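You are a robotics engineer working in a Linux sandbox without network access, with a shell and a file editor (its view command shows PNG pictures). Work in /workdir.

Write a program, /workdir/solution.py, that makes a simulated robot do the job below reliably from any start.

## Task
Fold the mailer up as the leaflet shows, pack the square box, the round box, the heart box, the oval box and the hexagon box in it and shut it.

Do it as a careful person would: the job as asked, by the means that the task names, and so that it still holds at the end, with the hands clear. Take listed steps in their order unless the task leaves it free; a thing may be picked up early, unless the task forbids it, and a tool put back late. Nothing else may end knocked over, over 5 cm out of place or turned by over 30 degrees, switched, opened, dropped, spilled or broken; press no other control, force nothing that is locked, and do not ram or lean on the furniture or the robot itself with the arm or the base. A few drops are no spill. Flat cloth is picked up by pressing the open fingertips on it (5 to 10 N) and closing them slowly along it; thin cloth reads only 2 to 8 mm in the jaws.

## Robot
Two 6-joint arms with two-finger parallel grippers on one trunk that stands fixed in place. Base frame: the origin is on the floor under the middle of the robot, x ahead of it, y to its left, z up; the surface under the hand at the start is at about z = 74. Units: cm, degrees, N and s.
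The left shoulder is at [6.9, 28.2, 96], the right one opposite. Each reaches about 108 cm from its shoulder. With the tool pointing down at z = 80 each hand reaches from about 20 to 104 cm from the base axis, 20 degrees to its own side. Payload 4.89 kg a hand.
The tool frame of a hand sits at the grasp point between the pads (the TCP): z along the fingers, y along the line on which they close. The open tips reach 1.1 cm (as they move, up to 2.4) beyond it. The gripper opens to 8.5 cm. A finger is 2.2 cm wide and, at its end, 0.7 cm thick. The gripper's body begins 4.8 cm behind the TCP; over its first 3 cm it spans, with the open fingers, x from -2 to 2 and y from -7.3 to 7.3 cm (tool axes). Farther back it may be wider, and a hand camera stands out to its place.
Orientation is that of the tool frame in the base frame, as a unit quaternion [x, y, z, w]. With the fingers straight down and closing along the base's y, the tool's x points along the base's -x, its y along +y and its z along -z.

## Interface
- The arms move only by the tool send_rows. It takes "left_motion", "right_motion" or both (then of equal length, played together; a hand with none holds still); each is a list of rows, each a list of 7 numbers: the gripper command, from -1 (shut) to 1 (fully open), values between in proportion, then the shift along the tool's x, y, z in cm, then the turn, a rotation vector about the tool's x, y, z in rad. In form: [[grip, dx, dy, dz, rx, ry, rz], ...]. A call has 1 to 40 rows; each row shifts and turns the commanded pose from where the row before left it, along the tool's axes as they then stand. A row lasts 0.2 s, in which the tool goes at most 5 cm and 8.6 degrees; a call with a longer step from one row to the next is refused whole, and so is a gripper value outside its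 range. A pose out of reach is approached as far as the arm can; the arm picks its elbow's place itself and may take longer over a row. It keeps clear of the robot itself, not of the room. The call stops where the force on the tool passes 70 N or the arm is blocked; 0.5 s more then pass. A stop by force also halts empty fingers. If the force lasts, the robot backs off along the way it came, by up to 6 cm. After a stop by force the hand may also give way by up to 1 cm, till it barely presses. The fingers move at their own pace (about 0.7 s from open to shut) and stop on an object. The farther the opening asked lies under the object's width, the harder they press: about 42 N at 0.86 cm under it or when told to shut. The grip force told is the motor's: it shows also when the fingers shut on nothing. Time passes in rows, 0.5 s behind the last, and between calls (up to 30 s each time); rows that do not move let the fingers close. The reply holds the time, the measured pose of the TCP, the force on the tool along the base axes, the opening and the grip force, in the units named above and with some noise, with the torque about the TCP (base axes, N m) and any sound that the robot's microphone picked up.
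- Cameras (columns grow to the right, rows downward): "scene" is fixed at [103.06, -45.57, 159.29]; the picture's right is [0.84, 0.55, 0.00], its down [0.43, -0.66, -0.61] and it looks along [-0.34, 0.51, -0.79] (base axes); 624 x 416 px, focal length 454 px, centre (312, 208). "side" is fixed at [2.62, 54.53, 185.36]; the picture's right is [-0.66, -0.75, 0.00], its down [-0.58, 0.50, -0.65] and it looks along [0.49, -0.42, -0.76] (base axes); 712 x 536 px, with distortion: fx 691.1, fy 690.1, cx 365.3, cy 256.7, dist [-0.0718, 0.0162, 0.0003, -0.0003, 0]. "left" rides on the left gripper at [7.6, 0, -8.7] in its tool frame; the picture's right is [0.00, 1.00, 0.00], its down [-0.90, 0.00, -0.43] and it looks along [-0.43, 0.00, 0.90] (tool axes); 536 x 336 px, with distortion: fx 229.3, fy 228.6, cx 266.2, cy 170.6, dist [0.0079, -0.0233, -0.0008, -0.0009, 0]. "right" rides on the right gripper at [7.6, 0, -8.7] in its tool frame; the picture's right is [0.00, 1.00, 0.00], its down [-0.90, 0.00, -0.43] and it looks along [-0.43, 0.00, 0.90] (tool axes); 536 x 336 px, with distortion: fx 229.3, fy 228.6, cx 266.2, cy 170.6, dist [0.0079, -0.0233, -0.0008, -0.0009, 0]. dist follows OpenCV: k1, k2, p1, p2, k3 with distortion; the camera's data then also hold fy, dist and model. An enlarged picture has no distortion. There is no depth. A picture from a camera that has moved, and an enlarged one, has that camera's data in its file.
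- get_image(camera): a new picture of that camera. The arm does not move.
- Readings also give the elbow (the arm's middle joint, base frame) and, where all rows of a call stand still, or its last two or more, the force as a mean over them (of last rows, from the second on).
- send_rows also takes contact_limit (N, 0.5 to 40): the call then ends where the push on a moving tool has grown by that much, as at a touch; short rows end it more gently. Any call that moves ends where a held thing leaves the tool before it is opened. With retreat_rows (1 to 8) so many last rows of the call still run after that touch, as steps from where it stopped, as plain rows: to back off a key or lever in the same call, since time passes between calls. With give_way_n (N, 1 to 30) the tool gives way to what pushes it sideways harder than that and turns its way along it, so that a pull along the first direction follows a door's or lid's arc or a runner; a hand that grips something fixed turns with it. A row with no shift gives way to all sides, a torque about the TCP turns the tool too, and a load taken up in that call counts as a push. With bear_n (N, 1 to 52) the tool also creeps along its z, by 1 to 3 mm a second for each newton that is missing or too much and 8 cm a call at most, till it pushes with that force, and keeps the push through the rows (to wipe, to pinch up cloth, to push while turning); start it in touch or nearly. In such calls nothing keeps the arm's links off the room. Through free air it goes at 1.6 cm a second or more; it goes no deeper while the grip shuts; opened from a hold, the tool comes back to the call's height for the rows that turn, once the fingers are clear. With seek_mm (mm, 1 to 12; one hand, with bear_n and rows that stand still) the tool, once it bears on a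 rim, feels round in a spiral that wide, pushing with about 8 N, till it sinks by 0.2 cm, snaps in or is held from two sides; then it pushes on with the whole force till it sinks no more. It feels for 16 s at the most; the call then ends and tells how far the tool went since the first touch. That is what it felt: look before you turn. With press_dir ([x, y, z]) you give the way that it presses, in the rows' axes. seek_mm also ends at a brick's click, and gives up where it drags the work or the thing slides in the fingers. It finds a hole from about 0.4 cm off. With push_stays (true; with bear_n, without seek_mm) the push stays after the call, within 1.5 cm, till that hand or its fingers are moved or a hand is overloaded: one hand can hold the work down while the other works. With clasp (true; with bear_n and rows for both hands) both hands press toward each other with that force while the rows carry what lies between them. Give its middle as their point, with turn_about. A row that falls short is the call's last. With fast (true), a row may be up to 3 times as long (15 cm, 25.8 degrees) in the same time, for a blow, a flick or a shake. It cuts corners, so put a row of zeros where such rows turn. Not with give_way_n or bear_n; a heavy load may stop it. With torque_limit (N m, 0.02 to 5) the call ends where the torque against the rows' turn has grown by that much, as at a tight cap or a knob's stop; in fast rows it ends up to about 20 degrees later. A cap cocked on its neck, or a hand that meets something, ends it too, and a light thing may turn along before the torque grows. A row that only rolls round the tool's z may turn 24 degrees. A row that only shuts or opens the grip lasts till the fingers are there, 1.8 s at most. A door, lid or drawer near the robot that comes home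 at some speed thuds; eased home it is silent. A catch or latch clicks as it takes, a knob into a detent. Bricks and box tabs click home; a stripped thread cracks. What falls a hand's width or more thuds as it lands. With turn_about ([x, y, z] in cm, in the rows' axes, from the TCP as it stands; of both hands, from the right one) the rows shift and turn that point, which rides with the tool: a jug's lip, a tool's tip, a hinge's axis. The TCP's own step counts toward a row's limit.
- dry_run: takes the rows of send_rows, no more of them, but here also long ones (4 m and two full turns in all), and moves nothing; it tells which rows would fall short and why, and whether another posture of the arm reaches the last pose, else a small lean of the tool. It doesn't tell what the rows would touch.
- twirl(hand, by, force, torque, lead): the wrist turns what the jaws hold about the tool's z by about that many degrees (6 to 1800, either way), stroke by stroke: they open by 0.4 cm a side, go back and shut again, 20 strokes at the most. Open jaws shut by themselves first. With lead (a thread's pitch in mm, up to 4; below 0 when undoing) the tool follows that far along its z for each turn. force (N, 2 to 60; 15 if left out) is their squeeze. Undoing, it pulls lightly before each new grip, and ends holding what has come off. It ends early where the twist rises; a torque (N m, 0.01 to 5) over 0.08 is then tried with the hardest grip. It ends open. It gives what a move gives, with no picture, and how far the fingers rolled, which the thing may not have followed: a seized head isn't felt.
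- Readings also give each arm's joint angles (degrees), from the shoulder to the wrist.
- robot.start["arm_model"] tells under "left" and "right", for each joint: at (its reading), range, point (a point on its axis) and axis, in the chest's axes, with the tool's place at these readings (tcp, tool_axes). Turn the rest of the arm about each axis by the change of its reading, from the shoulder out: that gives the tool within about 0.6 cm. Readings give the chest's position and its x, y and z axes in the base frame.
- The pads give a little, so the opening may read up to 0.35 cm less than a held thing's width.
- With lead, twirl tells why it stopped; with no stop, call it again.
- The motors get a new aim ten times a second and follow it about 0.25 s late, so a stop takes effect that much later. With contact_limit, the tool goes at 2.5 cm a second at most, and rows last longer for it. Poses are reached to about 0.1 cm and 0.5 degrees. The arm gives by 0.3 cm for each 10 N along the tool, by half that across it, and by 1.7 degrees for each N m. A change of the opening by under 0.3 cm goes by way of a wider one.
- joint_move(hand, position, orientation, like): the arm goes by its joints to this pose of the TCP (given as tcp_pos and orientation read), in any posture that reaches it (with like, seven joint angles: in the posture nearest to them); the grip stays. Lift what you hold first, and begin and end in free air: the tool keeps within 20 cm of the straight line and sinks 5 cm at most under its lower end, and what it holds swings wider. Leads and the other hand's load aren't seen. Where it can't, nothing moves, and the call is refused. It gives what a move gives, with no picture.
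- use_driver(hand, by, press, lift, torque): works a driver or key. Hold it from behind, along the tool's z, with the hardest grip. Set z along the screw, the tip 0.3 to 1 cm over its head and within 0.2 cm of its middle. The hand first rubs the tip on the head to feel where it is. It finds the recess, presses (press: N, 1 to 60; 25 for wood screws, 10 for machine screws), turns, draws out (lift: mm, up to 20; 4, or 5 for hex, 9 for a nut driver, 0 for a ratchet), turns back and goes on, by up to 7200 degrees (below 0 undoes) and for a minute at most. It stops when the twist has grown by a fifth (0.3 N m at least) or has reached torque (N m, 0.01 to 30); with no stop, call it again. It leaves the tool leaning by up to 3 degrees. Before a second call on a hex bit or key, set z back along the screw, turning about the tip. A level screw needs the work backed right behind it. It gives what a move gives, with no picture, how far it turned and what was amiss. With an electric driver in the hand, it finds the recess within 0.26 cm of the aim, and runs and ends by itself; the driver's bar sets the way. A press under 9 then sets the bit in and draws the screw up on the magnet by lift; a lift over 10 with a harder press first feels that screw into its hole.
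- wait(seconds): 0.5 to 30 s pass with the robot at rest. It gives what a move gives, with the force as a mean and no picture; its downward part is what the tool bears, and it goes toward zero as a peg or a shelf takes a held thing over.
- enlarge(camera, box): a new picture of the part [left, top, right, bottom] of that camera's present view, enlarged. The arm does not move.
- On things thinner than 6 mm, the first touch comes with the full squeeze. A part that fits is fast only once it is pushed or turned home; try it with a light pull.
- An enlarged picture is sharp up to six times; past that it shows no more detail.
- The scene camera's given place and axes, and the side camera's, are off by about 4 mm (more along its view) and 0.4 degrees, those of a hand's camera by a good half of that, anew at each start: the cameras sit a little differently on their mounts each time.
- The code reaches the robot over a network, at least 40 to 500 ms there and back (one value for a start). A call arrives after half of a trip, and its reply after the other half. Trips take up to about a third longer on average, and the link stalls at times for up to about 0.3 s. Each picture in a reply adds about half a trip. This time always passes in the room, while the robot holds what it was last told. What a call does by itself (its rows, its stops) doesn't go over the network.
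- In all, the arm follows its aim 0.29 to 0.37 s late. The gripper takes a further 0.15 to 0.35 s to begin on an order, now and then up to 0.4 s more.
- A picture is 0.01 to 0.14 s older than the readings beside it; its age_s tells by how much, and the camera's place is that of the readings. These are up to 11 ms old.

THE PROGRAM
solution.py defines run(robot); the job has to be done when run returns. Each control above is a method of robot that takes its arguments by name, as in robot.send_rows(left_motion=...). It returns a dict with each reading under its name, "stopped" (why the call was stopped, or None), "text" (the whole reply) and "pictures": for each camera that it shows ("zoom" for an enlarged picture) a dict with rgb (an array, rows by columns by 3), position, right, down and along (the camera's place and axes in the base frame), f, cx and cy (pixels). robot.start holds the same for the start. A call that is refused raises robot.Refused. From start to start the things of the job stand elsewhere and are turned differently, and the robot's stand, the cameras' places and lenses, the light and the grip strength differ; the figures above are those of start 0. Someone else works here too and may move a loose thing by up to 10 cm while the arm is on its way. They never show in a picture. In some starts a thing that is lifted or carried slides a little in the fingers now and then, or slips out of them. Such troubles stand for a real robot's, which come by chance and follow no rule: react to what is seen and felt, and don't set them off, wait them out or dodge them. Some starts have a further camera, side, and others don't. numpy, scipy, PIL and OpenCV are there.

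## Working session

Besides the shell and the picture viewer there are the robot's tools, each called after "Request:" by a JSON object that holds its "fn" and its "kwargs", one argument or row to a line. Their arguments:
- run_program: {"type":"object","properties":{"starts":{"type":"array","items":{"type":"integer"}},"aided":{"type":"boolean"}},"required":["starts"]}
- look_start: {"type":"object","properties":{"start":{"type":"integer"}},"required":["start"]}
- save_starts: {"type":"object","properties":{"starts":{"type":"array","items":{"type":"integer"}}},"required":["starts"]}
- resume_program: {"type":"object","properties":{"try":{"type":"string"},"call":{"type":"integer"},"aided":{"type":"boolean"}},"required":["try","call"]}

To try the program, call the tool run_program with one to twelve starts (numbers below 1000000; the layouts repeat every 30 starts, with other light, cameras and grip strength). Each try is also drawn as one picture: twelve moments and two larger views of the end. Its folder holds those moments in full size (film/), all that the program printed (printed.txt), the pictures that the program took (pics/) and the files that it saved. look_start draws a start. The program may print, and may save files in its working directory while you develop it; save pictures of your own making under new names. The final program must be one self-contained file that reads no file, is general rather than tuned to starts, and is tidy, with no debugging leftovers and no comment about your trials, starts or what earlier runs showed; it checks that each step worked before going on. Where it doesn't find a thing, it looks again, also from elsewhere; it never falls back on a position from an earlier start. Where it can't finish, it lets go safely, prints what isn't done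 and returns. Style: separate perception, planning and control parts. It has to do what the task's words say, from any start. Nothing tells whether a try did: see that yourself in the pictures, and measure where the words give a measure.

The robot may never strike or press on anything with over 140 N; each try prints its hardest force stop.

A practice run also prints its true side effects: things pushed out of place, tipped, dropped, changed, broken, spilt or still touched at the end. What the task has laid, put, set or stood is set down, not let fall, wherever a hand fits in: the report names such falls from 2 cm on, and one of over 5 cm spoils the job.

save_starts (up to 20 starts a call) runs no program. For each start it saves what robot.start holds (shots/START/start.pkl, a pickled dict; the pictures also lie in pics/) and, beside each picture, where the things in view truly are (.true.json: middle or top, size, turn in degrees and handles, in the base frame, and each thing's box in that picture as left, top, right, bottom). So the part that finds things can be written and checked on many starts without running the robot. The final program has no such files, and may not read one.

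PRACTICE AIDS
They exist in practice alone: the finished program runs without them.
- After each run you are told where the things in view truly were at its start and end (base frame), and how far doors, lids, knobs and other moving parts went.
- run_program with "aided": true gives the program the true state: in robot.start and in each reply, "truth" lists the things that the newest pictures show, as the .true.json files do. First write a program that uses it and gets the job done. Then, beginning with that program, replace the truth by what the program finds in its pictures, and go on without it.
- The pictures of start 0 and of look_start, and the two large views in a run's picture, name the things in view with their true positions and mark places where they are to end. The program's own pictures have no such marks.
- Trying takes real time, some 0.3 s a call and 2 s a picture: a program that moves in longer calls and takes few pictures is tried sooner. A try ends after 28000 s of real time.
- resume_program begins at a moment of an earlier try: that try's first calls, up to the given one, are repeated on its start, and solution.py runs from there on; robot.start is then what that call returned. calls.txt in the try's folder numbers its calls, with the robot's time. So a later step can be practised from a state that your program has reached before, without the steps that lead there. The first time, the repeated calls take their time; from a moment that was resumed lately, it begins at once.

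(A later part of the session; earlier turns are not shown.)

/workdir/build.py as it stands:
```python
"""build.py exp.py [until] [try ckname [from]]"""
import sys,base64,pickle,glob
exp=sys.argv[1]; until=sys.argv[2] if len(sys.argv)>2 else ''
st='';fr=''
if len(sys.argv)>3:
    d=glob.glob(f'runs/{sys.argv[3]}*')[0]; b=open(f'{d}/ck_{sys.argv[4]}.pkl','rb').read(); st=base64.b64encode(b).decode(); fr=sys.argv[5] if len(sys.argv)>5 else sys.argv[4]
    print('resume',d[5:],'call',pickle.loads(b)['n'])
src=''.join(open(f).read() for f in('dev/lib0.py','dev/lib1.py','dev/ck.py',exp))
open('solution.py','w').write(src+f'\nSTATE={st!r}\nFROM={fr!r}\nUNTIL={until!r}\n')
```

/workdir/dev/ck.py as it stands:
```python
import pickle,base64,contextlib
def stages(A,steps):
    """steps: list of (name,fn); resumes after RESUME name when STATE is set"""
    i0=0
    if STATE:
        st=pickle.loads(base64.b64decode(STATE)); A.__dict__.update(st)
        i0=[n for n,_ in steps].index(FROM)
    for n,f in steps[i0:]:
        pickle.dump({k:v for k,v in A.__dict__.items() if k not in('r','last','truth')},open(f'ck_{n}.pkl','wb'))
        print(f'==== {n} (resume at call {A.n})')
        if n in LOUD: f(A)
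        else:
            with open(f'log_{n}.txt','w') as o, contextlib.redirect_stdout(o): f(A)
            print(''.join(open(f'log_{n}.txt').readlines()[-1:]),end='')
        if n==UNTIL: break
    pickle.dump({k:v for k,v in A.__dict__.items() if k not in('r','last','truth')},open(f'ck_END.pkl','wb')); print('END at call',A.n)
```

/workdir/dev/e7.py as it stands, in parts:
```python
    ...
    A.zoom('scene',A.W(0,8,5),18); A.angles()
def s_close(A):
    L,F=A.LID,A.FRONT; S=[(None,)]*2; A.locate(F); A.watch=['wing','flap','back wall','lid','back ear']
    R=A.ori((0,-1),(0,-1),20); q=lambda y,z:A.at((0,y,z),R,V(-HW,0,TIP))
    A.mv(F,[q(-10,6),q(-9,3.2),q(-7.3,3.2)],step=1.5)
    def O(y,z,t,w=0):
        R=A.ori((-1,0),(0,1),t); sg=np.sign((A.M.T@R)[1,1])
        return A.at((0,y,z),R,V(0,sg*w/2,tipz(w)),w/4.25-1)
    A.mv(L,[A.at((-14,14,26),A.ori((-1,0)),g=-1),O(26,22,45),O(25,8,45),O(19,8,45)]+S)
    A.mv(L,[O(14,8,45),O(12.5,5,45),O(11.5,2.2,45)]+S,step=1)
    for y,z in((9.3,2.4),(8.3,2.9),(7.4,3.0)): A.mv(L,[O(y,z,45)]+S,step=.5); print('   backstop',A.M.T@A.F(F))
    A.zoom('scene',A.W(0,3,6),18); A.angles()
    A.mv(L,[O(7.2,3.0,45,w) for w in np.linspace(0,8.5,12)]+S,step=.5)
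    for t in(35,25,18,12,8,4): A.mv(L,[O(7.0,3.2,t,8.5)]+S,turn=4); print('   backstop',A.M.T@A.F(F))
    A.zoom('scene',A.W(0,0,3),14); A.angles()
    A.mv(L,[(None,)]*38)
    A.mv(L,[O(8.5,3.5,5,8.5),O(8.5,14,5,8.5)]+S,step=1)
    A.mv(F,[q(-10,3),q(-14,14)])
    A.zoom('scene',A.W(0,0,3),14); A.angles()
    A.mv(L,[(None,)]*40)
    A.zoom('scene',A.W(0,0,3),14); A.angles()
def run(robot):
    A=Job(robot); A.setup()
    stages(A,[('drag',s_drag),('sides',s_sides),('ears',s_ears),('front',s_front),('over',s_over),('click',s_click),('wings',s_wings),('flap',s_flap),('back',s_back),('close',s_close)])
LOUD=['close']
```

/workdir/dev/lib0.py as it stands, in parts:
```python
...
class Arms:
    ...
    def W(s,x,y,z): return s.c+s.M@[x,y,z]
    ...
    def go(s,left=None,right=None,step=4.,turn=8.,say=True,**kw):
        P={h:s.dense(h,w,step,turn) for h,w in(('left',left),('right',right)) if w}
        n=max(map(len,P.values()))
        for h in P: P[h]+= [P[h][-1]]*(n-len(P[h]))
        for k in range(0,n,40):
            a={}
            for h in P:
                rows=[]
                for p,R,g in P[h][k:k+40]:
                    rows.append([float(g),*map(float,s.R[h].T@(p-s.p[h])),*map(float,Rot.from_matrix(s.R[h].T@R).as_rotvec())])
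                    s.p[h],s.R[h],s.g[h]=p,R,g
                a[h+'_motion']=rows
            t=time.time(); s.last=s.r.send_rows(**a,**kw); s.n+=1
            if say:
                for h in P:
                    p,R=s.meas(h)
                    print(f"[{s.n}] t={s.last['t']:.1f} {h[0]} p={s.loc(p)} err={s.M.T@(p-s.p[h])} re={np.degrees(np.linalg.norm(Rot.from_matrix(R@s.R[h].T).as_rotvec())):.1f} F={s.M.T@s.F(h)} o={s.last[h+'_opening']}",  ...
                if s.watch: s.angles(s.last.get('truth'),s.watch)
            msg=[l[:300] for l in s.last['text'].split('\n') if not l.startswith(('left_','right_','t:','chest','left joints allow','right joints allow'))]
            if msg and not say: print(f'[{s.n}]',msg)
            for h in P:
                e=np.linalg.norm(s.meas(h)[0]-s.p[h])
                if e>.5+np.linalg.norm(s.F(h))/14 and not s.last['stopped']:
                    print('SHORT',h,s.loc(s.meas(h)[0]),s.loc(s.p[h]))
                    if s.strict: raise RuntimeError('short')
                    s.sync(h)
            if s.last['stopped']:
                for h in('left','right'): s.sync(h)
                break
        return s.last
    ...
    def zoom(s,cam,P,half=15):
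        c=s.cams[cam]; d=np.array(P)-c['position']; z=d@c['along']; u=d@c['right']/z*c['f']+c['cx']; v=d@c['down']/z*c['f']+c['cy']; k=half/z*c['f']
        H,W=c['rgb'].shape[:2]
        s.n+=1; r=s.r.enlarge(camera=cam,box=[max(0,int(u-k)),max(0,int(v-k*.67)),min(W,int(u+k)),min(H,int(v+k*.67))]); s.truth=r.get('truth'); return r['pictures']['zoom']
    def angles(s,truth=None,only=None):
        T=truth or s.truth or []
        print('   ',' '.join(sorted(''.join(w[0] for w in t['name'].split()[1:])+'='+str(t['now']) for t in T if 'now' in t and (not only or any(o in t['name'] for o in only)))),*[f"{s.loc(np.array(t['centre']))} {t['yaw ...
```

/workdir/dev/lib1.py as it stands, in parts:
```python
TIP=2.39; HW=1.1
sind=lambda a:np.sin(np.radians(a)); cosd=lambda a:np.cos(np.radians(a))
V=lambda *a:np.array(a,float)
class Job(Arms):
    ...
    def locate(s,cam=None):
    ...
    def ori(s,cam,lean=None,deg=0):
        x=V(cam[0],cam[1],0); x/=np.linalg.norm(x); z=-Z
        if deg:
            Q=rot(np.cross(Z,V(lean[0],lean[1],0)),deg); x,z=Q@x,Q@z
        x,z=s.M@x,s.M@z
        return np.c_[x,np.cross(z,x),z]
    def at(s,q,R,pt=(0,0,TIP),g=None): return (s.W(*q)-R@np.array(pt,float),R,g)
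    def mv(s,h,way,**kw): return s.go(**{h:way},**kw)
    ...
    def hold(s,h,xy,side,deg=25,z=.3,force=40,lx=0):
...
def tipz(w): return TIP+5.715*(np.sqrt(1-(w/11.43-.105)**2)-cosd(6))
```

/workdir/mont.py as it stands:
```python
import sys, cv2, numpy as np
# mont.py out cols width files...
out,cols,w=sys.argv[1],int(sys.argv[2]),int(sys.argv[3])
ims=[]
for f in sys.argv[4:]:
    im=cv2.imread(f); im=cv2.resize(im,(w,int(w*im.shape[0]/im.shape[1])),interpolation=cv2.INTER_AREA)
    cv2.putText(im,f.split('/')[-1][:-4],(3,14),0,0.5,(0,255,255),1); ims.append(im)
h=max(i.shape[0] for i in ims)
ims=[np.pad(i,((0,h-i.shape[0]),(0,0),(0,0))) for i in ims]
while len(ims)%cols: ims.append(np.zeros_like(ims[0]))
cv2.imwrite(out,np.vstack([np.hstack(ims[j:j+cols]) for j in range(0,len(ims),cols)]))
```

```bash
cd /workdir; tail -12 runs/034*/log_back.txt | cut -c1-140; head -22 runs/034*/printed.txt | cut -c1-160; python3 mont.py pics/m.png 2 640 $(ls runs/034*/pics/*zoom.png | tail -5)
```

```text
    bw=74.8 l=-23.5 llw=94.3 [0.  0.  0.1] 0.0 0
[174] t=426.6 l p=[-8.33  6.61  9.88] err=[0.05 0.38 0.04] re=1.5 F=[-2.8  6.5  0.5] o=0.37 
    bw=90.5 l=-29.8 llw=94.3 [ 0.1 -0.1  0.1] 0.0 0
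[175] t=434.4 l p=[-8.31  6.5   9.9 ] err=[0.07 0.27 0.06] re=1.5 F=[-3.   5.9  0.4] o=0.37 
    bw=90.6 l=-30.0 llw=94.2 [ 0.1 -0.2  0.1] 0.0 0
[176] t=436.8 l p=[-8.25  9.43  9.03] err=[ 0.13 -0.03  0.12] re=1.6 F=[ 0.  -0.7  1.3] o=0.37 
    bw=51.6 l=6.5 llw=94.3 [ 0.1 -0.1  0.1] 0.0 0
[177] t=438.4 l p=[-8.28  9.49  8.86] err=[ 0.1   0.03 -0.05] re=0.3 F=[ 0.2 -0.3 -0.3] o=2.47 
    bw=44.5 l=-2.1 llw=94.3 [ 0.1 -0.1  0.1] 0.0 0
[179] t=443.0 l p=[-14.04   9.54  22.83] err=[ 0.24  0.05 -0.03] re=0.0 F=[0.  0.1 1. ] o=2.47 
    l=-2.3 lf=102.9 llw=94.3 [ 0.  -0.1  0.1] 0.0 0
    fw=89.3 iw=86.6 l=-2.3 lbe=85.3 lf=102.9 llw=94.3 ls=89.3 rs=89.3 wt=92.4 [ 0.  -0.1  0.1] 0.0 0
==== back (resume at call 162)
    fw=89.3 iw=86.6 l=-2.3 lbe=85.3 lf=102.9 llw=94.3 ls=89.3 rs=89.3 wt=92.4 [ 0.  -0.1  0.1] 0.0 0
==== close (resume at call 180)
located [68.5 -9.2 74. ] -0.38196620472899667
[182] t=446.8 r p=[-0.07 -9.23  4.93] err=[-0.07 -0.08 -0.14] re=0.6 F=[-0.4  0.5  0.8] o=0.0 
    bw=44.3 lbe=85.3 llw=94.3 rbe=85.2 [0.  0.  0.1] 0.0 0
[183] t=453.8 l p=[-0.07 20.73  9.91] err=[-0.07  0.04  0.22] re=0.3 F=[-0.5  0.7  0. ] o=0.0 
    l=-2.3 lf=102.9 llw=94.3 rlw=97.4 [0.  0.  0.1] 0.0 0
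[184] t=456.5 l p=[ 0.63 16.67  8.41] err=[0.63 3.48 4.52] re=3.0 F=[-0.64  6.1   4.5 ] o=0.79 ['stops so far: 1, the hardest at 79 N', 'stopped in row 11 (left
    l=-61.4 lf=119.4 llw=94.3 rlw=97.4 [ 0.31 -2.2   0.1 ] -2.0 0
[185] t=459.6 l p=[ 0.97 15.23  6.94] err=[0.97 4.24 2.85] re=3.0 F=[0.16 5.9  3.7 ] o=0.04 ['stops so far: 2, the hardest at 79 N', 'stopped in row 12 (left ha
    l=-69.7 lf=119.1 llw=94.3 rlw=97.4 [ 0.43 -4.2   0.1 ] -2.0 0
   backstop [-0.86 -5.31  1.6 ]
[186] t=462.6 l p=[ 0.8  13.29  6.05] err=[0.8  3.3  1.46] re=2.6 F=[-0.24  5.9   2.5 ] o=0.04 ['stops so far: 3, the hardest at 79 N', 'stopped in row 12 (left
    l=-73.4 lf=117.6 llw=94.3 rlw=97.4 [ 0.54 -6.5   0.1 ] -1.0 0
   backstop [-0.87 -5.01  0.3 ]
[187] t=465.6 l p=[ 0.55 11.32  5.62] err=[0.55 2.23 0.93] re=1.5 F=[ 0.2 60.2 18.7] o=0.04 ['stops so far: 3, the hardest at 79 N']
    l=-77.3 lf=152.4 llw=94.3 rlw=97.4 [ 0.56 -8.4   0.1 ] 0.0 0
   backstop [  0.86 -53.8   -0.7 ]
    fw=90.8 iw=87.2 l=-77.3 lf=152.4 llw=94.3 ls=89.3 rlw=97.4 rs=89.3 wt=91.8 [ 0.56 -8.4   0.1 ] 0.0 0
[189] t=467.2 l p=[ 0.73 11.32  6.14] err=[ 0.73  6.34 -0.65] re=2.5 F=[-0.67 10.1   3.8 ] o=2.24 ['stops so far: 4, the hardest at 80 N', 'stopped in row 4 (le
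    l=-69.9 lf=121.2 llw=94.3 rlw=97.4 [ 0.66 -8.9   0.1 ] -1.0 0
```

```bash
cd /workdir; python3 - <<'E'
s=open('dev/e7.py').read()
i=s.index('def s_close'); j=s.index('def run(')
s=s[:i]+'''def s_close(A):
    L,F=A.LID,A.FRONT; S=[(None,)]*2; A.locate(F); A.watch=['wing','flap','back wall','lid','back ear']
    A.hold(F,(0,-6.95),-1,deg=35,z=4.4,force=30)
    def O(y,z,t,w=0,sd=1):
        R=A.ori((-1,0),(0,1),t); sg=np.sign((A.M.T@R)[1,1])
        return A.at((0,y,z),R,V(0,sg*(w/2 if sd>0 else -.75),tipz(w)),w/4.25-1)
    P=lambda a,r,t:O(10.1+r*cosd(a),3+r*sind(a),t,0,-1)
    A.mv(L,[A.at((-14,14,26),A.ori((-1,0)),g=-1),O(24,22,25),P(25,14.5,25)]+S,say=0)
    A.mv(L,[P(36,12.8,25),P(50,12,25),P(65,11.5,25)]+S,step=1)
    A.mv(L,[P(80,11,25),P(95,11,25),P(106,11,25)]+S*5,step=1)
    A.mv(L,[P(85,9,35),P(70,5,45),O(11.5,2.2,45)]+S,step=1)
    for y,z in((9.6,2.4),(8.8,2.8)): A.mv(L,[O(y,z,45)]+S,step=.5)
    R=A.ori((0,-1),(0,-1),20); q=lambda y,z:A.at((0,y,z),R,V(-HW,0,TIP))
    A.mv(L,[O(9.6,2.4,45)],step=.5)
    A.mv(F,[(A.p[F]+Z*2,),q(-9,6),q(-8.5,3.2),q(-7.3,3.2)],step=1.5)
    for y,z in((8.3,2.9),(7.4,3.0)): A.mv(L,[O(y,z,45)]+S,step=.5)
    A.zoom('scene',A.W(0,3,6),18)
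    A.mv(L,[O(7.2,3.0,45,w) for w in np.linspace(0,8.5,12)]+S,step=.5)
    for t in(35,25,18,12,8,4): A.mv(L,[O(7.0,3.2,t,8.5)]+S,turn=4); print('   backstop',A.M.T@A.F(F))
    A.zoom('scene',A.W(0,0,3),14); A.angles()
    A.mv(L,[(None,)]*38)
    A.mv(L,[O(8.5,3.5,5,8.5),O(8.5,14,5,8.5)]+S,step=1)
    A.mv(F,[q(-10,3),q(-14,14)],say=0)
    A.zoom('scene',A.W(0,0,3),14); A.angles()
    A.mv(L,[(None,)]*40,say=0)
    A.zoom('scene',A.W(0,0,3),14); A.angles()
'''+s[j:]
open('dev/e7.py','w').write(s)
s=open('dev/lib0.py').read()
s=s.replace("            if s.last['stopped']:\n","            if s.last['stopped']:\n                if 'held thing' not in s.last['stopped'] and 'contact_limit' not in kw: raise RuntimeError(s.last['stopped'])\n")
open('dev/lib0.py','w').write(s)
E
python3 build.py dev/e7.py - 032 back
```

```text
resume 032_start5 call 162
```

Request:
{"fn": "resume_program", "kwargs": {
  "try": "032_start5",
  "call": 162,
  "aided": true
}}

```text
start 5: the program ran to its end; ended at 516 s after 48 calls; force stops 0; side effects: mailer lid is still touched; picture: runs/035_start5/film.png
truly, at the start (base frame, cm): mailer middle [73.7, -2.5, 74.1], turned 0.0 degrees; square box middle [66.2, -36.5, 75.5], turned -59.0 degrees; mailer inside top [73.7, -2.3, 74.3], turned 0.0 degrees; round box middle [92.2, 17.1, 75.5], turned 73.0 degrees; heart box middle [89.2, -29.6, 75.3], turned 21.0 degrees; oval box middle [83.8, 35.6, 75.4], turned -90.0 degrees; hexagon box middle [74.8, -29.4, 75.5], turned 115.0 degrees; mailer left lid wing middle [63.5, 15.7, 74.1], turned to 0.0 degrees (shut 90.0, open 0.0); mailer lid flap middle [73.7, 23.7, 74.1], turned to 0.0 degrees (shut 90.0, open 0.0); mailer lid middle [73.7, 15.5, 74.1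], turned to 0.0 degrees (shut 90.0, open 0.0); mailer left back ear middle [62.5, 6.7, 74.1], turned to 0.0 degrees (shut 90.0, open 0.0); mailer inner wall middle [73.7, -16.4, 74.1], turned to 0.0 degrees (shut 90.0, open 0.0); mailer wall top middle [73.7, -14.1, 74.1], turned to -0.0 degrees (shut 90.0, open 0.0); mailer back wall middle [73.7, 6.8, 74.1], turned to -0.0 degrees (shut 90.0, open 0.0); mailer front wall middle [73.7, -11.7, 74.1], turned to -0.0 degrees (shut 90.0, open 0.0); mailer left front ear middle [62.5, -11.8, 74.1], turned to -0.0 degrees (shut 90.0, open 0.0)
truly, at the end (base frame, cm): mailer middle [68.6, -25.8, 74.1], turned 0.0 degrees; square box middle [66.2, -36.5, 75.5], turned -59.0 degrees; mailer inside top [68.6, -25.6, 74.3], turned 0.0 degrees; round box middle [92.2, 17.1, 75.5], turned 73.0 degrees; heart box middle [89.2, -29.6, 75.3], turned 21.0 degrees; oval box middle [83.8, 35.6, 75.4], turned -90.0 degrees; hexagon box middle [75.1, -35.3, 75.5], turned 120.0 degrees; mailer lid flap middle [68.6, -11.8, 89.8], turned to 102.9 degrees (shut 90.0, open 0.0); mailer lid middle [68.6, -13.4, 83.5], turned to 3.3 degrees (shut 90.0, open 0.0); mailer wall top middle [68.6, -32.7, 78.2], turned to 92.3 degrees (shut 90.0, open 0.0); mailer left lid wing middle [60.0, -14.7, 84.5], turned to 94.3 degrees (shut 90.0, open 0.0); mailer right lid wing middle [77.1, -14.6, 84.5], turned to 97.3 degrees (shut 90.0, open 0.0); mailer inner wall middle [68.6, -32.3, 76.2], turned to 86.7 degrees (shut 90.0, open 0.0); mailer front wall middle [68.6, -33.0, 76.2], turned to 89.3 degrees (shut 90.0, open 0.0); mailer back wall middle [68.6, -17.6, 75.9], turned to 58.7 degrees (shut 90.0, open 0.0); mailer left side middle [59.4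, -25.8, 76.2], turned to 89.3 degrees (shut 90.0, open 0.0)
truly, parts that move: mailer left lid wing turns from 90 (shut) to 0 (open) degrees: 0 at the start, 0 to 99.3 on the way, 94.3 at the end; mailer lid flap turns from 90 (shut) to 0 (open) degrees: 0 at the start, 0 to 103 on the way, 102.9 at the end; mailer lid turns from 90 (shut) to 0 (open) degrees: 0 at the start, -29.8 to 8.7 on the way, 3.3 at the end; mailer left back ear turns from 90 (shut) to 0 (open) degrees: 0 at the start, 0 to 90.1 on the way, 87 at the end; mailer inner wall turns from 90 (shut) to 0 (open) degrees: 0 at the start, 0 to 86.7 on the way, 86.7 at the end; mailer wall top turns from 90 (shut) to 0 (open) degrees: -0 at the start, -0 to 92.9 on the way, 92.3 at the end; mailer back wall turns from 90 (shut) to 0 (open) degrees: -0 at the start, -0.1 to 90.6 on the way, 58.7 at the end; mailer front wall turns from 90 (shut) to 0 (open) degrees: -0 at the start, -0 to 89.7 on the way, 89.3 at the end
0 0
[194] t=477.8 l p=[-0.03 10.12  4.4 ] err=[-0.03  0.13 -0.19] re=0.3 F=[-0.2 -0.7 -0.4] o=0.0 
    bw=54.8 l=-0.6 lf=102.9 rlw=97.4 [ 0.14 -6.4   0.2 ] 0.0 0
[195] t=479.4 l p=[0.02 9.2  4.58] err=[ 0.02  0.11 -0.11] re=0.3 F=[-0.31  0.8  -0.6 ] o=0.0 
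    bw=54.7 l=-0.7 lf=102.9 rlw=97.4 [ 0.25 -7.6   0.1 ] 0.0 0
[197] t=483.3 l p=[-0.12  5.11  6.65] err=[-0.12  0.13 -0.14] re=0.6 F=[ 0.2  0.  -0.2] o=8.5 
    bw=55.3 l=-0.7 lbe=86.6 rbe=86.6 [  0.18 -11.9    0.9 ] 0.0 6
[198] t=485.1 l p=[-0.09  4.23  6.36] err=[-0.09  0.08 -0.18] re=0.2 F=[-0.1 -0.  -1. ] o=8.5 
    bw=55.5 l=-0.7 lbe=86.6 lf=102.9 rbe=86.6 rlw=97.4 [  0.2 -14.6   0.6] 1.0 4
   backstop [-0.5 -0.1  0.2]
[199] t=486.9 l p=[-0.    3.7   5.86] err=[-0.    0.09 -0.14] re=0.2 F=[ 0.09  0.8  -0.4 ] o=8.5 
    bw=58.6 l=0.7 lbe=86.9 lf=102.9 llw=94.3 rbe=86.9 rlw=97.4 [  0.31 -16.1    0.1 ] 1.0 0
   backstop [-0.1 -0.1  0.1]
[200] t=488.6 l p=[-0.    3.45  5.43] err=[-0.    0.15 -0.13] re=0.4 F=[ 0.09  0.8  -1.  ] o=8.5 
    bw=59.3 l=3.0 lbe=86.9 lf=102.9 llw=94.3 rbe=86.9 rlw=97.4 [  0.31 -16.1    0.1 ] 1.0 0
   backstop [ 1.5  -0.29  0.9 ]
[201] t=490.2 l p=[-0.07  3.22  5.05] err=[-0.07  0.15 -0.11] re=0.4 F=[-0.4  0.6  0.7] o=8.5 
    bw=60.2 l=5.8 lbe=87.0 lf=102.9 llw=94.3 rbe=87.0 rlw=97.4 [  0.31 -16.1    0.1 ] 0.0 0
   backstop [-0.1 -0.6  1.3]
[202] t=491.6 l p=[-0.03  3.05  4.69] err=[-0.03  0.1  -0.19] re=0.3 F=[ 0.79  0.81 -0.1 ] o=8.5 
    bw=61.0 l=7.2 lbe=87.1 lf=102.9 llw=94.3 rbe=87.1 rlw=97.3 [  0.31 -16.     0.1 ] 0.0 0
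   backstop [-0.09 -0.9   0.8 ]
[203] t=493.0 l p=[-0.08  2.99  4.41] err=[-0.08  0.15 -0.19] re=0.4 F=[ 0.59  1.1  -0.4 ] o=8.5 
    bw=61.7 l=8.7 lbe=87.2 lf=102.9 llw=94.3 rbe=87.2 rlw=97.3 [  0.31 -16.     0.1 ] 0.0 0
   backstop [ 0.51 -0.9   1.9 ]
    bw=61.7 l=8.7 lbe=87.2 lf=102.9 llw=94.3 ls=89.4 rbe=87.2 rlw=97.3 rs=89.3 [  0.31 -16.     0.1 ] 0.0 0
[205] t=501.6 l p=[-0.07  2.99  4.42] err=[-0.07  0.15 -0.18] re=0.4 F=[-0.11  1.1   0.  ] o=8.5 
    bw=61.8 l=8.7 lbe=87.2 lf=102.9 llw=94.3 rbe=87.2 rlw=97.3 [  0.31 -16.     0.1 ] 0.0 0
[206] t=505.4 l p=[ 0.05  4.55 15.27] err=[ 0.05  0.19 -0.2 ] re=0.2 F=[-0.1  0.5  0.1] o=8.5 
    bw=60.5 l=4.3 lbe=87.0 lf=102.9 llw=94.3 rbe=87.0 rlw=97.3 [  0.31 -16.     0.1 ] 0.0 0
    bw=58.8 fw=89.3 iw=86.7 l=3.4 lf=102.9 llw=94.3 ls=89.3 rlw=97.3 wt=92.3 [  0.31 -16.6    0.1 ] 0.0 0
    bw=58.7 fw=89.3 iw=86.7 l=3.3 lf=102.9 llw=94.3 ls=89.3 rlw=97.3 wt=92.3 [  0.31 -16.6    0.1 ] 0.0 0
END at call 210
```

```bash
cd /workdir; head -20 runs/035*/printed.txt | cut -c1-160; python3 mont.py pics/m.png 2 640 $(ls runs/035*/pics/*zoom.png | tail -4)
```

```text
==== back (resume at call 162)
    fw=89.3 iw=86.6 l=-2.8 lbe=85.2 lf=102.9 llw=94.3 ls=89.3 rs=89.3 wt=92.4 [-0.1 -0.1  0.1] 0.0 0
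==== close (resume at call 180)
located [68.4 -9.2 74. ] -0.37943670141895325
hold 2 [-2.4  -0.02 26.9 ] [-0.08 -6.19  4.94]
[187] t=458.7 l p=[-0.01 16.68 15.16] err=[-0.01  0.03 -0.11] re=0.2 F=[-0.21  0.9  -0.4 ] o=0.0 
    l=0.1 lf=102.9 llw=94.3 rlw=97.4 [0.  0.  0.3] 0.0 1
[188] t=463.3 l p=[-0.04  8.92 15.25] err=[-0.04  0.16 -0.17] re=0.3 F=[0.6 0.4 0.3] o=0.0 
    l=4.8 lf=102.9 llw=94.3 rlw=97.4 [0.1 0.  0.3] 0.0 1
[189] t=467.7 l p=[ 0.02 13.29  3.76] err=[ 0.02  0.1  -0.13] re=0.3 F=[-0.4  0.5  0.2] o=0.0 
    bw=63.0 l=0.8 lbe=87.3 llw=94.3 rbe=87.3 rlw=97.4 [0.1 0.  0.2] 0.0 0
[190] t=469.9 l p=[-0.04 11.33  3.98] err=[-0.04  0.04 -0.11] re=0.3 F=[ 0.7  0.4 -0.1] o=0.0 
    bw=70.5 l=1.4 lbe=87.9 llw=94.3 rbe=87.9 rlw=97.4 [0.1 0.  0.2] 0.0 0
[191] t=471.5 l p=[-0.07 10.55  4.38] err=[-0.07  0.06 -0.11] re=0.3 F=[ 0.5  0.5 -0.4] o=0.0 
    bw=73.3 l=1.7 lbe=88.2 llw=94.3 rbe=88.2 rlw=97.4 [0.1 0.  0.3] 0.0 1
[192] t=472.7 l p=[-0.13 11.34  3.98] err=[-0.13  0.05 -0.11] re=0.3 F=[0.2 0.6 1.2] o=0.0 
    bw=70.3 l=1.7 lbe=87.9 llw=94.3 rbe=87.9 rlw=97.4 [0.1 0.  0.2] 0.0 0
[193] t=475.1 r p=[-0.15 -9.26  4.79] err=[-0.15 -0.11 -0.28] re=0.5 F=[-0.5  0.2 -0.7] o=0.0 
    bw=54.8 l=-0.6 lf=102.9 rlw=97.4 [ 0.13 -4.9   0.1 ] 0.0 0
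[194] t=477.8 l p=[-0.03 10.12  4.4 ] err=[-0.03  0.13 -0.19] re=0.3 F=[-0.2 -0.7 -0.4] o=0.0 
```

```bash
cd /workdir; ls; ls dev; cat dev/lib0.py; cat dev/lib1.py
```

```text
build.py
dev
mont.py
pics
runs
shots
solution.py
start0
tmp1.py
tmp2.py
camu.py
ck.py
e1.py
e2.py
e3.py
e4.py
e5.py
e6.py
e7.py
e8.py
kin.py
lib0.py
lib1.py
import time
import numpy as np, cv2
from scipy.spatial.transform import Rotation as Rot
np.set_printoptions(precision=2,suppress=True,linewidth=200)
def rot(axis,deg):
    a=np.array(axis,float); return Rot.from_rotvec(a/np.linalg.norm(a)*np.radians(deg)).as_matrix()
X,Y,Z=np.eye(3)
DOWN=np.diag([-1.,1,-1])
class Arms:
    def __init__(s,robot):
        s.r=robot; s.last=robot.start; s.p={}; s.R={}; s.g={}; s.n=0; s.M=np.eye(3); s.c=np.zeros(3); s.watch=None; s.strict=True; s.truth=None
        for h in('left','right'):
            s.sync(h); s.g[h]=float(np.clip(s.last[h+'_opening']/4.25-1,-1,1))
    def loc(s,p): return s.M.T@(p-s.c)
    def W(s,x,y,z): return s.c+s.M@[x,y,z]
    def meas(s,h): return np.array(s.last[h+'_tcp_pos']),Rot.from_quat(s.last[h+'_orientation']).as_matrix()
    def sync(s,h): s.p[h],s.R[h]=s.meas(h)
    def F(s,h): return np.array(s.last[h+'_wrist_force'])
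    def dense(s,h,way,step,turn):
        out=[]; p,R,g=s.p[h],s.R[h],s.g[h]
        for w in way:
            p1=p if w[0] is None else np.array(w[0],float); R1=R if len(w)<2 or w[1] is None else w[1]; g=g if len(w)<3 or w[2] is None else w[2]
            rv=Rot.from_matrix(R.T@R1).as_rotvec()
            n=max(1,int(np.ceil(max(np.linalg.norm(p1-p)/step,np.degrees(np.linalg.norm(rv))/turn)-1e-6)))
            for i in range(1,n+1): out.append((p+(p1-p)*i/n,R@Rot.from_rotvec(rv*i/n).as_matrix(),g))
            p,R=p1,R1
        return out
    def go(s,left=None,right=None,step=4.,turn=8.,say=True,**kw):
        P={h:s.dense(h,w,step,turn) for h,w in(('left',left),('right',right)) if w}
        n=max(map(len,P.values()))
        for h in P: P[h]+= [P[h][-1]]*(n-len(P[h]))
        for k in range(0,n,40):
            a={}
            for h in P:
                rows=[]
                for p,R,g in P[h][k:k+40]:
                    rows.append([float(g),*map(float,s.R[h].T@(p-s.p[h])),*map(float,Rot.from_matrix(s.R[h].T@R).as_rotvec())])
                    s.p[h],s.R[h],s.g[h]=p,R,g
                a[h+'_motion']=rows
            t=time.time(); s.last=s.r.send_rows(**a,**kw); s.n+=1
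            if say:
                for h in P:
                    p,R=s.meas(h)
                    print(f"[{s.n}] t={s.last['t']:.1f} {h[0]} p={s.loc(p)} err={s.M.T@(p-s.p[h])} re={np.degrees(np.linalg.norm(Rot.from_matrix(R@s.R[h].T).as_rotvec())):.1f} F={s.M.T@s.F(h)} o={s.last[h+'_opening']}", [l[:260] for l in s.last['text'].split('\n') if not l.startswith(('left_','right_','t:','chest','left joints allow','right joints allow'))] or '')
                if s.watch: s.angles(s.last.get('truth'),s.watch)
            msg=[l[:300] for l in s.last['text'].split('\n') if not l.startswith(('left_','right_','t:','chest','left joints allow','right joints allow'))]
            if msg and not say: print(f'[{s.n}]',msg)
            for h in P:
                e=np.linalg.norm(s.meas(h)[0]-s.p[h])
                if e>.5+np.linalg.norm(s.F(h))/14 and not s.last['stopped']:
                    print('SHORT',h,s.loc(s.meas(h)[0]),s.loc(s.p[h]))
                    if s.strict: raise RuntimeError('short')
                    s.sync(h)
            if s.last['stopped']:
                if 'held thing' not in s.last['stopped'] and 'contact_limit' not in kw: raise RuntimeError(s.last['stopped'])
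                for h in('left','right'): s.sync(h)
                break
        return s.last
    def dry(s,h,way):
        rows=[]; p,R=s.p[h],s.R[h]
        for w in way:
            rows.append([-1.,*map(float,R.T@(w[0]-p)),*map(float,Rot.from_matrix(R.T@w[1]).as_rotvec())]); p,R=w[0],w[1]
        s.n+=1; r=s.r.dry_run(**{h+'_motion':rows}); return r
    def pic(s,cam):
        s.n+=1; r=s.r.get_image(camera=cam); s.truth=r.get('truth'); return r['pictures'][cam]
    def zoom(s,cam,P,half=15):
        c=s.cams[cam]; d=np.array(P)-c['position']; z=d@c['along']; u=d@c['right']/z*c['f']+c['cx']; v=d@c['down']/z*c['f']+c['cy']; k=half/z*c['f']
        H,W=c['rgb'].shape[:2]
        s.n+=1; r=s.r.enlarge(camera=cam,box=[max(0,int(u-k)),max(0,int(v-k*.67)),min(W,int(u+k)),min(H,int(v+k*.67))]); s.truth=r.get('truth'); return r['pictures']['zoom']
    def angles(s,truth=None,only=None):
        T=truth or s.truth or []
        print('   ',' '.join(sorted(''.join(w[0] for w in t['name'].split()[1:])+'='+str(t['now']) for t in T if 'now' in t and (not only or any(o in t['name'] for o in only)))),*[f"{s.loc(np.array(t['centre']))} {t['yaw']} {t['tilt']}" for t in T if t['name']=='mailer'])
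TIP=2.39; HW=1.1
sind=lambda a:np.sin(np.radians(a)); cosd=lambda a:np.cos(np.radians(a))
V=lambda *a:np.array(a,float)
class Job(Arms):
    def setup(s):
        s.cams={k:{a:(b if a!='rgb' else np.zeros(b.shape[:2]+(0,))) for a,b in v.items()} for k,v in s.r.start.get('pictures',{}).items()}
        s.LID,s.FRONT='left','right'
    def locate(s,cam=None):
        if cam: s.pic(cam); T=s.truth
        else: T=s.last['truth']
        T={t['name']:t for t in T}
        m=T['mailer']; s.c=V(*m['centre'][:2],74); yaw=m['yaw']
        for n in('mailer lid','mailer back wall','mailer front wall','mailer wall top'):
            if n in T and abs(T[n]['now'])<60:
                d=np.array(T[n]['centre'][:2])-s.c[:2]
                if np.hypot(*d)>15: yaw=np.degrees(np.arctan2(d[1],d[0]))-90; break
        s.M=rot(Z,yaw); print('located',s.c,yaw)
    def ori(s,cam,lean=None,deg=0):
        x=V(cam[0],cam[1],0); x/=np.linalg.norm(x); z=-Z
        if deg:
            Q=rot(np.cross(Z,V(lean[0],lean[1],0)),deg); x,z=Q@x,Q@z
        x,z=s.M@x,s.M@z
        return np.c_[x,np.cross(z,x),z]
    def at(s,q,R,pt=(0,0,TIP),g=None): return (s.W(*q)-R@np.array(pt,float),R,g)
    def mv(s,h,way,**kw): return s.go(**{h:way},**kw)
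    def still(s,h,n=2,**kw): return s.mv(h,[(None,)]*n,**kw)
    def tip(s,h): p,R=s.meas(h); return s.loc(p+R@[0,0,TIP])
    def up(s,h,z=9):
        q=s.loc(s.p[h]+s.R[h]@[0,0,TIP]); return (s.p[h]+Z*max(0,z-q[2]),)
    def hold(s,h,xy,side,deg=25,z=.3,force=40,lx=0):
        R=s.ori((lx,side),(lx,side),deg); pt=(HW,0,TIP)
        s.mv(h,[s.up(h),s.at((*xy,9),R,pt,-1),s.at((*xy,z+1),R,pt)],say=0)
        s.mv(h,[s.at((*xy,z-force/50),R,pt),(None,),(None,)],step=.7,say=0)
        for i in range(4):
            e=s.F(h)-force*Z
            if abs(e[2])<force*.15 and np.hypot(*e[:2])<4: break
            s.mv(h,[(s.p[h]+e/[50,50,33],),(None,),(None,)],say=0)
        print('hold',i,s.M.T@s.F(h),s.tip(h))
    def low(s,R,lead=None):
        """tip point: middle of the lowest edge, or low corner on the face that looks along lead (mailer frame)"""
        Q=s.M.T@R; sg=lambda v:0 if abs(v)<.02 else np.sign(v)
        px=-sg(Q[2,0])*HW; py=-sg(Q[2,1])*.75
        if lead is not None: px=np.sign(Q[:,0]@lead)*HW
        return V(px,py,TIP)
    def lift(s,h,H,n,L,R,top=42,pre=13,tries=3):
        H,n=V(*H,0),V(*n,0); pt=s.low(R,-n); e=lambda r,z: s.at(H+n*r+Z*z,R,pt); S=[(None,)]*2
        def tip(): p,Q=s.meas(h); q=s.loc(p+Q@pt)-H; return V(q@n,q[2])
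        s.mv(h,[s.up(h),e(L+.7,9)[:2]+(-1,),e(L+.7,1)],say=0)
        r,z=L+.7,-.2
        for k in range(3):
            s.mv(h,[e(r,z)]+S,step=.5,say=0); fz=s.F(h)[2]
            if fz>3.5 or tip()[1]<-.25: break
            z-=(6-fz)/30
        print('   down',k,z,tip(),fz)
        r=L-.3
        for k in range(6):
            s.mv(h,[e(r,z)]+S,step=.4,say=0); f=s.F(h)@s.M@n; fz=s.F(h)[2]
            print('   in',k,V(r,z),tip(),V(f,fz))
            if abs(f-pre-1)<2.5 and fz<5.5 and (fz>1.5 or tip()[1]<-.1): break
            r+=np.clip((f-pre-1)/28,-.4,.4); z+=np.clip((fz-4)/30,-.15,.15)*(tip()[1]>-.25)
        a=L-.5
        s.mv(h,[e(r-a+a*cosd(t),z+a*sind(t)) for t in np.linspace(0,top+4,8)[1:]]+S,step=.7); print('   top',tip())
        ok=s.F(h)@s.M@n>3
        s.mv(h,[e(L+.5,a*sind(top)),e(L+.5,.2)],step=1.5)
        return ok or (tries>1 and s.lift(h,H[:2],n[:2],L,R,top,pre+2,tries-1))
    def fold(s,h,H,n,L,R,deg,hold=4,a0=22):
        H,n=V(*H,0),V(*n,0); pt=s.low(R,-n); e=lambda r,z: s.at(H+n*(r-.2)+Z*z,R,pt)
        P=lambda a,z: e(L*cosd(a)+.15*sind(a),z)
        r=L-.8
        Q=lambda a: e(r*cosd(a)+.15*sind(a),.15+r*sind(a)-.15*cosd(a))
        way=[P(a0,.2),P(35,.27*L),P(45,.44*L),P(55,.58*L),P(70,.68*L)]+[Q(a) for a in np.linspace(90,deg,int((deg-90)/8)+2)]
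        s.mv(h,way,step=.6,say=0); s.still(h,2); s.mv(h,[(None,)]*int(hold*5-3))
        s.mv(h,[Q(a) for a in np.linspace(deg,90,4)]+[e(L*.6,L-.6),e(L*.6+.5,L+2)],step=1.5)
    def ear(s,h,sx,sy,R,deg=140,hold=4):
        H=V(sx*9.65,sy*6.85,0); r=3.7; Q=s.M.T@R
        def e(a,r=r):
            u=V(-sx*sind(a),sy*cosd(a),0); n=V(sx*cosd(a),sy*sind(a),0)
            pt=V(-np.clip(3*n@Q[:,0],-1,1)*HW,-np.clip(3*n@Q[:,1],-1,1)*.85,TIP)
            return s.at(H+u*r+n*.15+Z*1.9,R,pt)
        p=e(0); o=s.M@V(sx*2.2,0,0)
        s.mv(h,[s.up(h),(p[0]+o+Z*7.4,R,-1),(p[0]+o,)],say=0)
        s.mv(h,[e(a) for a in np.linspace(0,deg,15)]+[(None,)]*int(hold*5),step=1)
        s.mv(h,[e(a) for a in np.linspace(deg,65,5)]+[(e(65)[0]+Z*7,)],step=1.5)
    def drag(s,c1,yaw1):
        L,F=s.LID,s.FRONT; c0=s.c.copy(); y0=np.degrees(np.arctan2(s.M[1,0],s.M[0,0]))
        def both(z):
            o={}
            for h,y,sd in((F,-3,-1),(L,19,1)):
                R=s.ori((0,sd),(0,sd),20); o[h]=s.at((0,y,z),R,s.low(R),-1)
            return o
        s.go(**{h:[both(8)[h],both(1)[h]] for h in(L,F)},say=0)
        s.go(**{h:[both(-.15)[h],(None,),(None,)] for h in(L,F)},step=.6)
        W={L:[],F:[]}
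        for t in np.linspace(0,1,16)[1:]:
            s.c=c0+(c1-c0)*t; s.M=rot(Z,y0+(yaw1-y0)*t)
            for h,w in both(-.15).items(): W[h].append(w)
        s.go(**W,step=1.2)
        s.go(**{h:[both(8)[h]] for h in(L,F)})
def tipz(w): return TIP+5.715*(np.sqrt(1-(w/11.43-.105)**2)-cosd(6))
```

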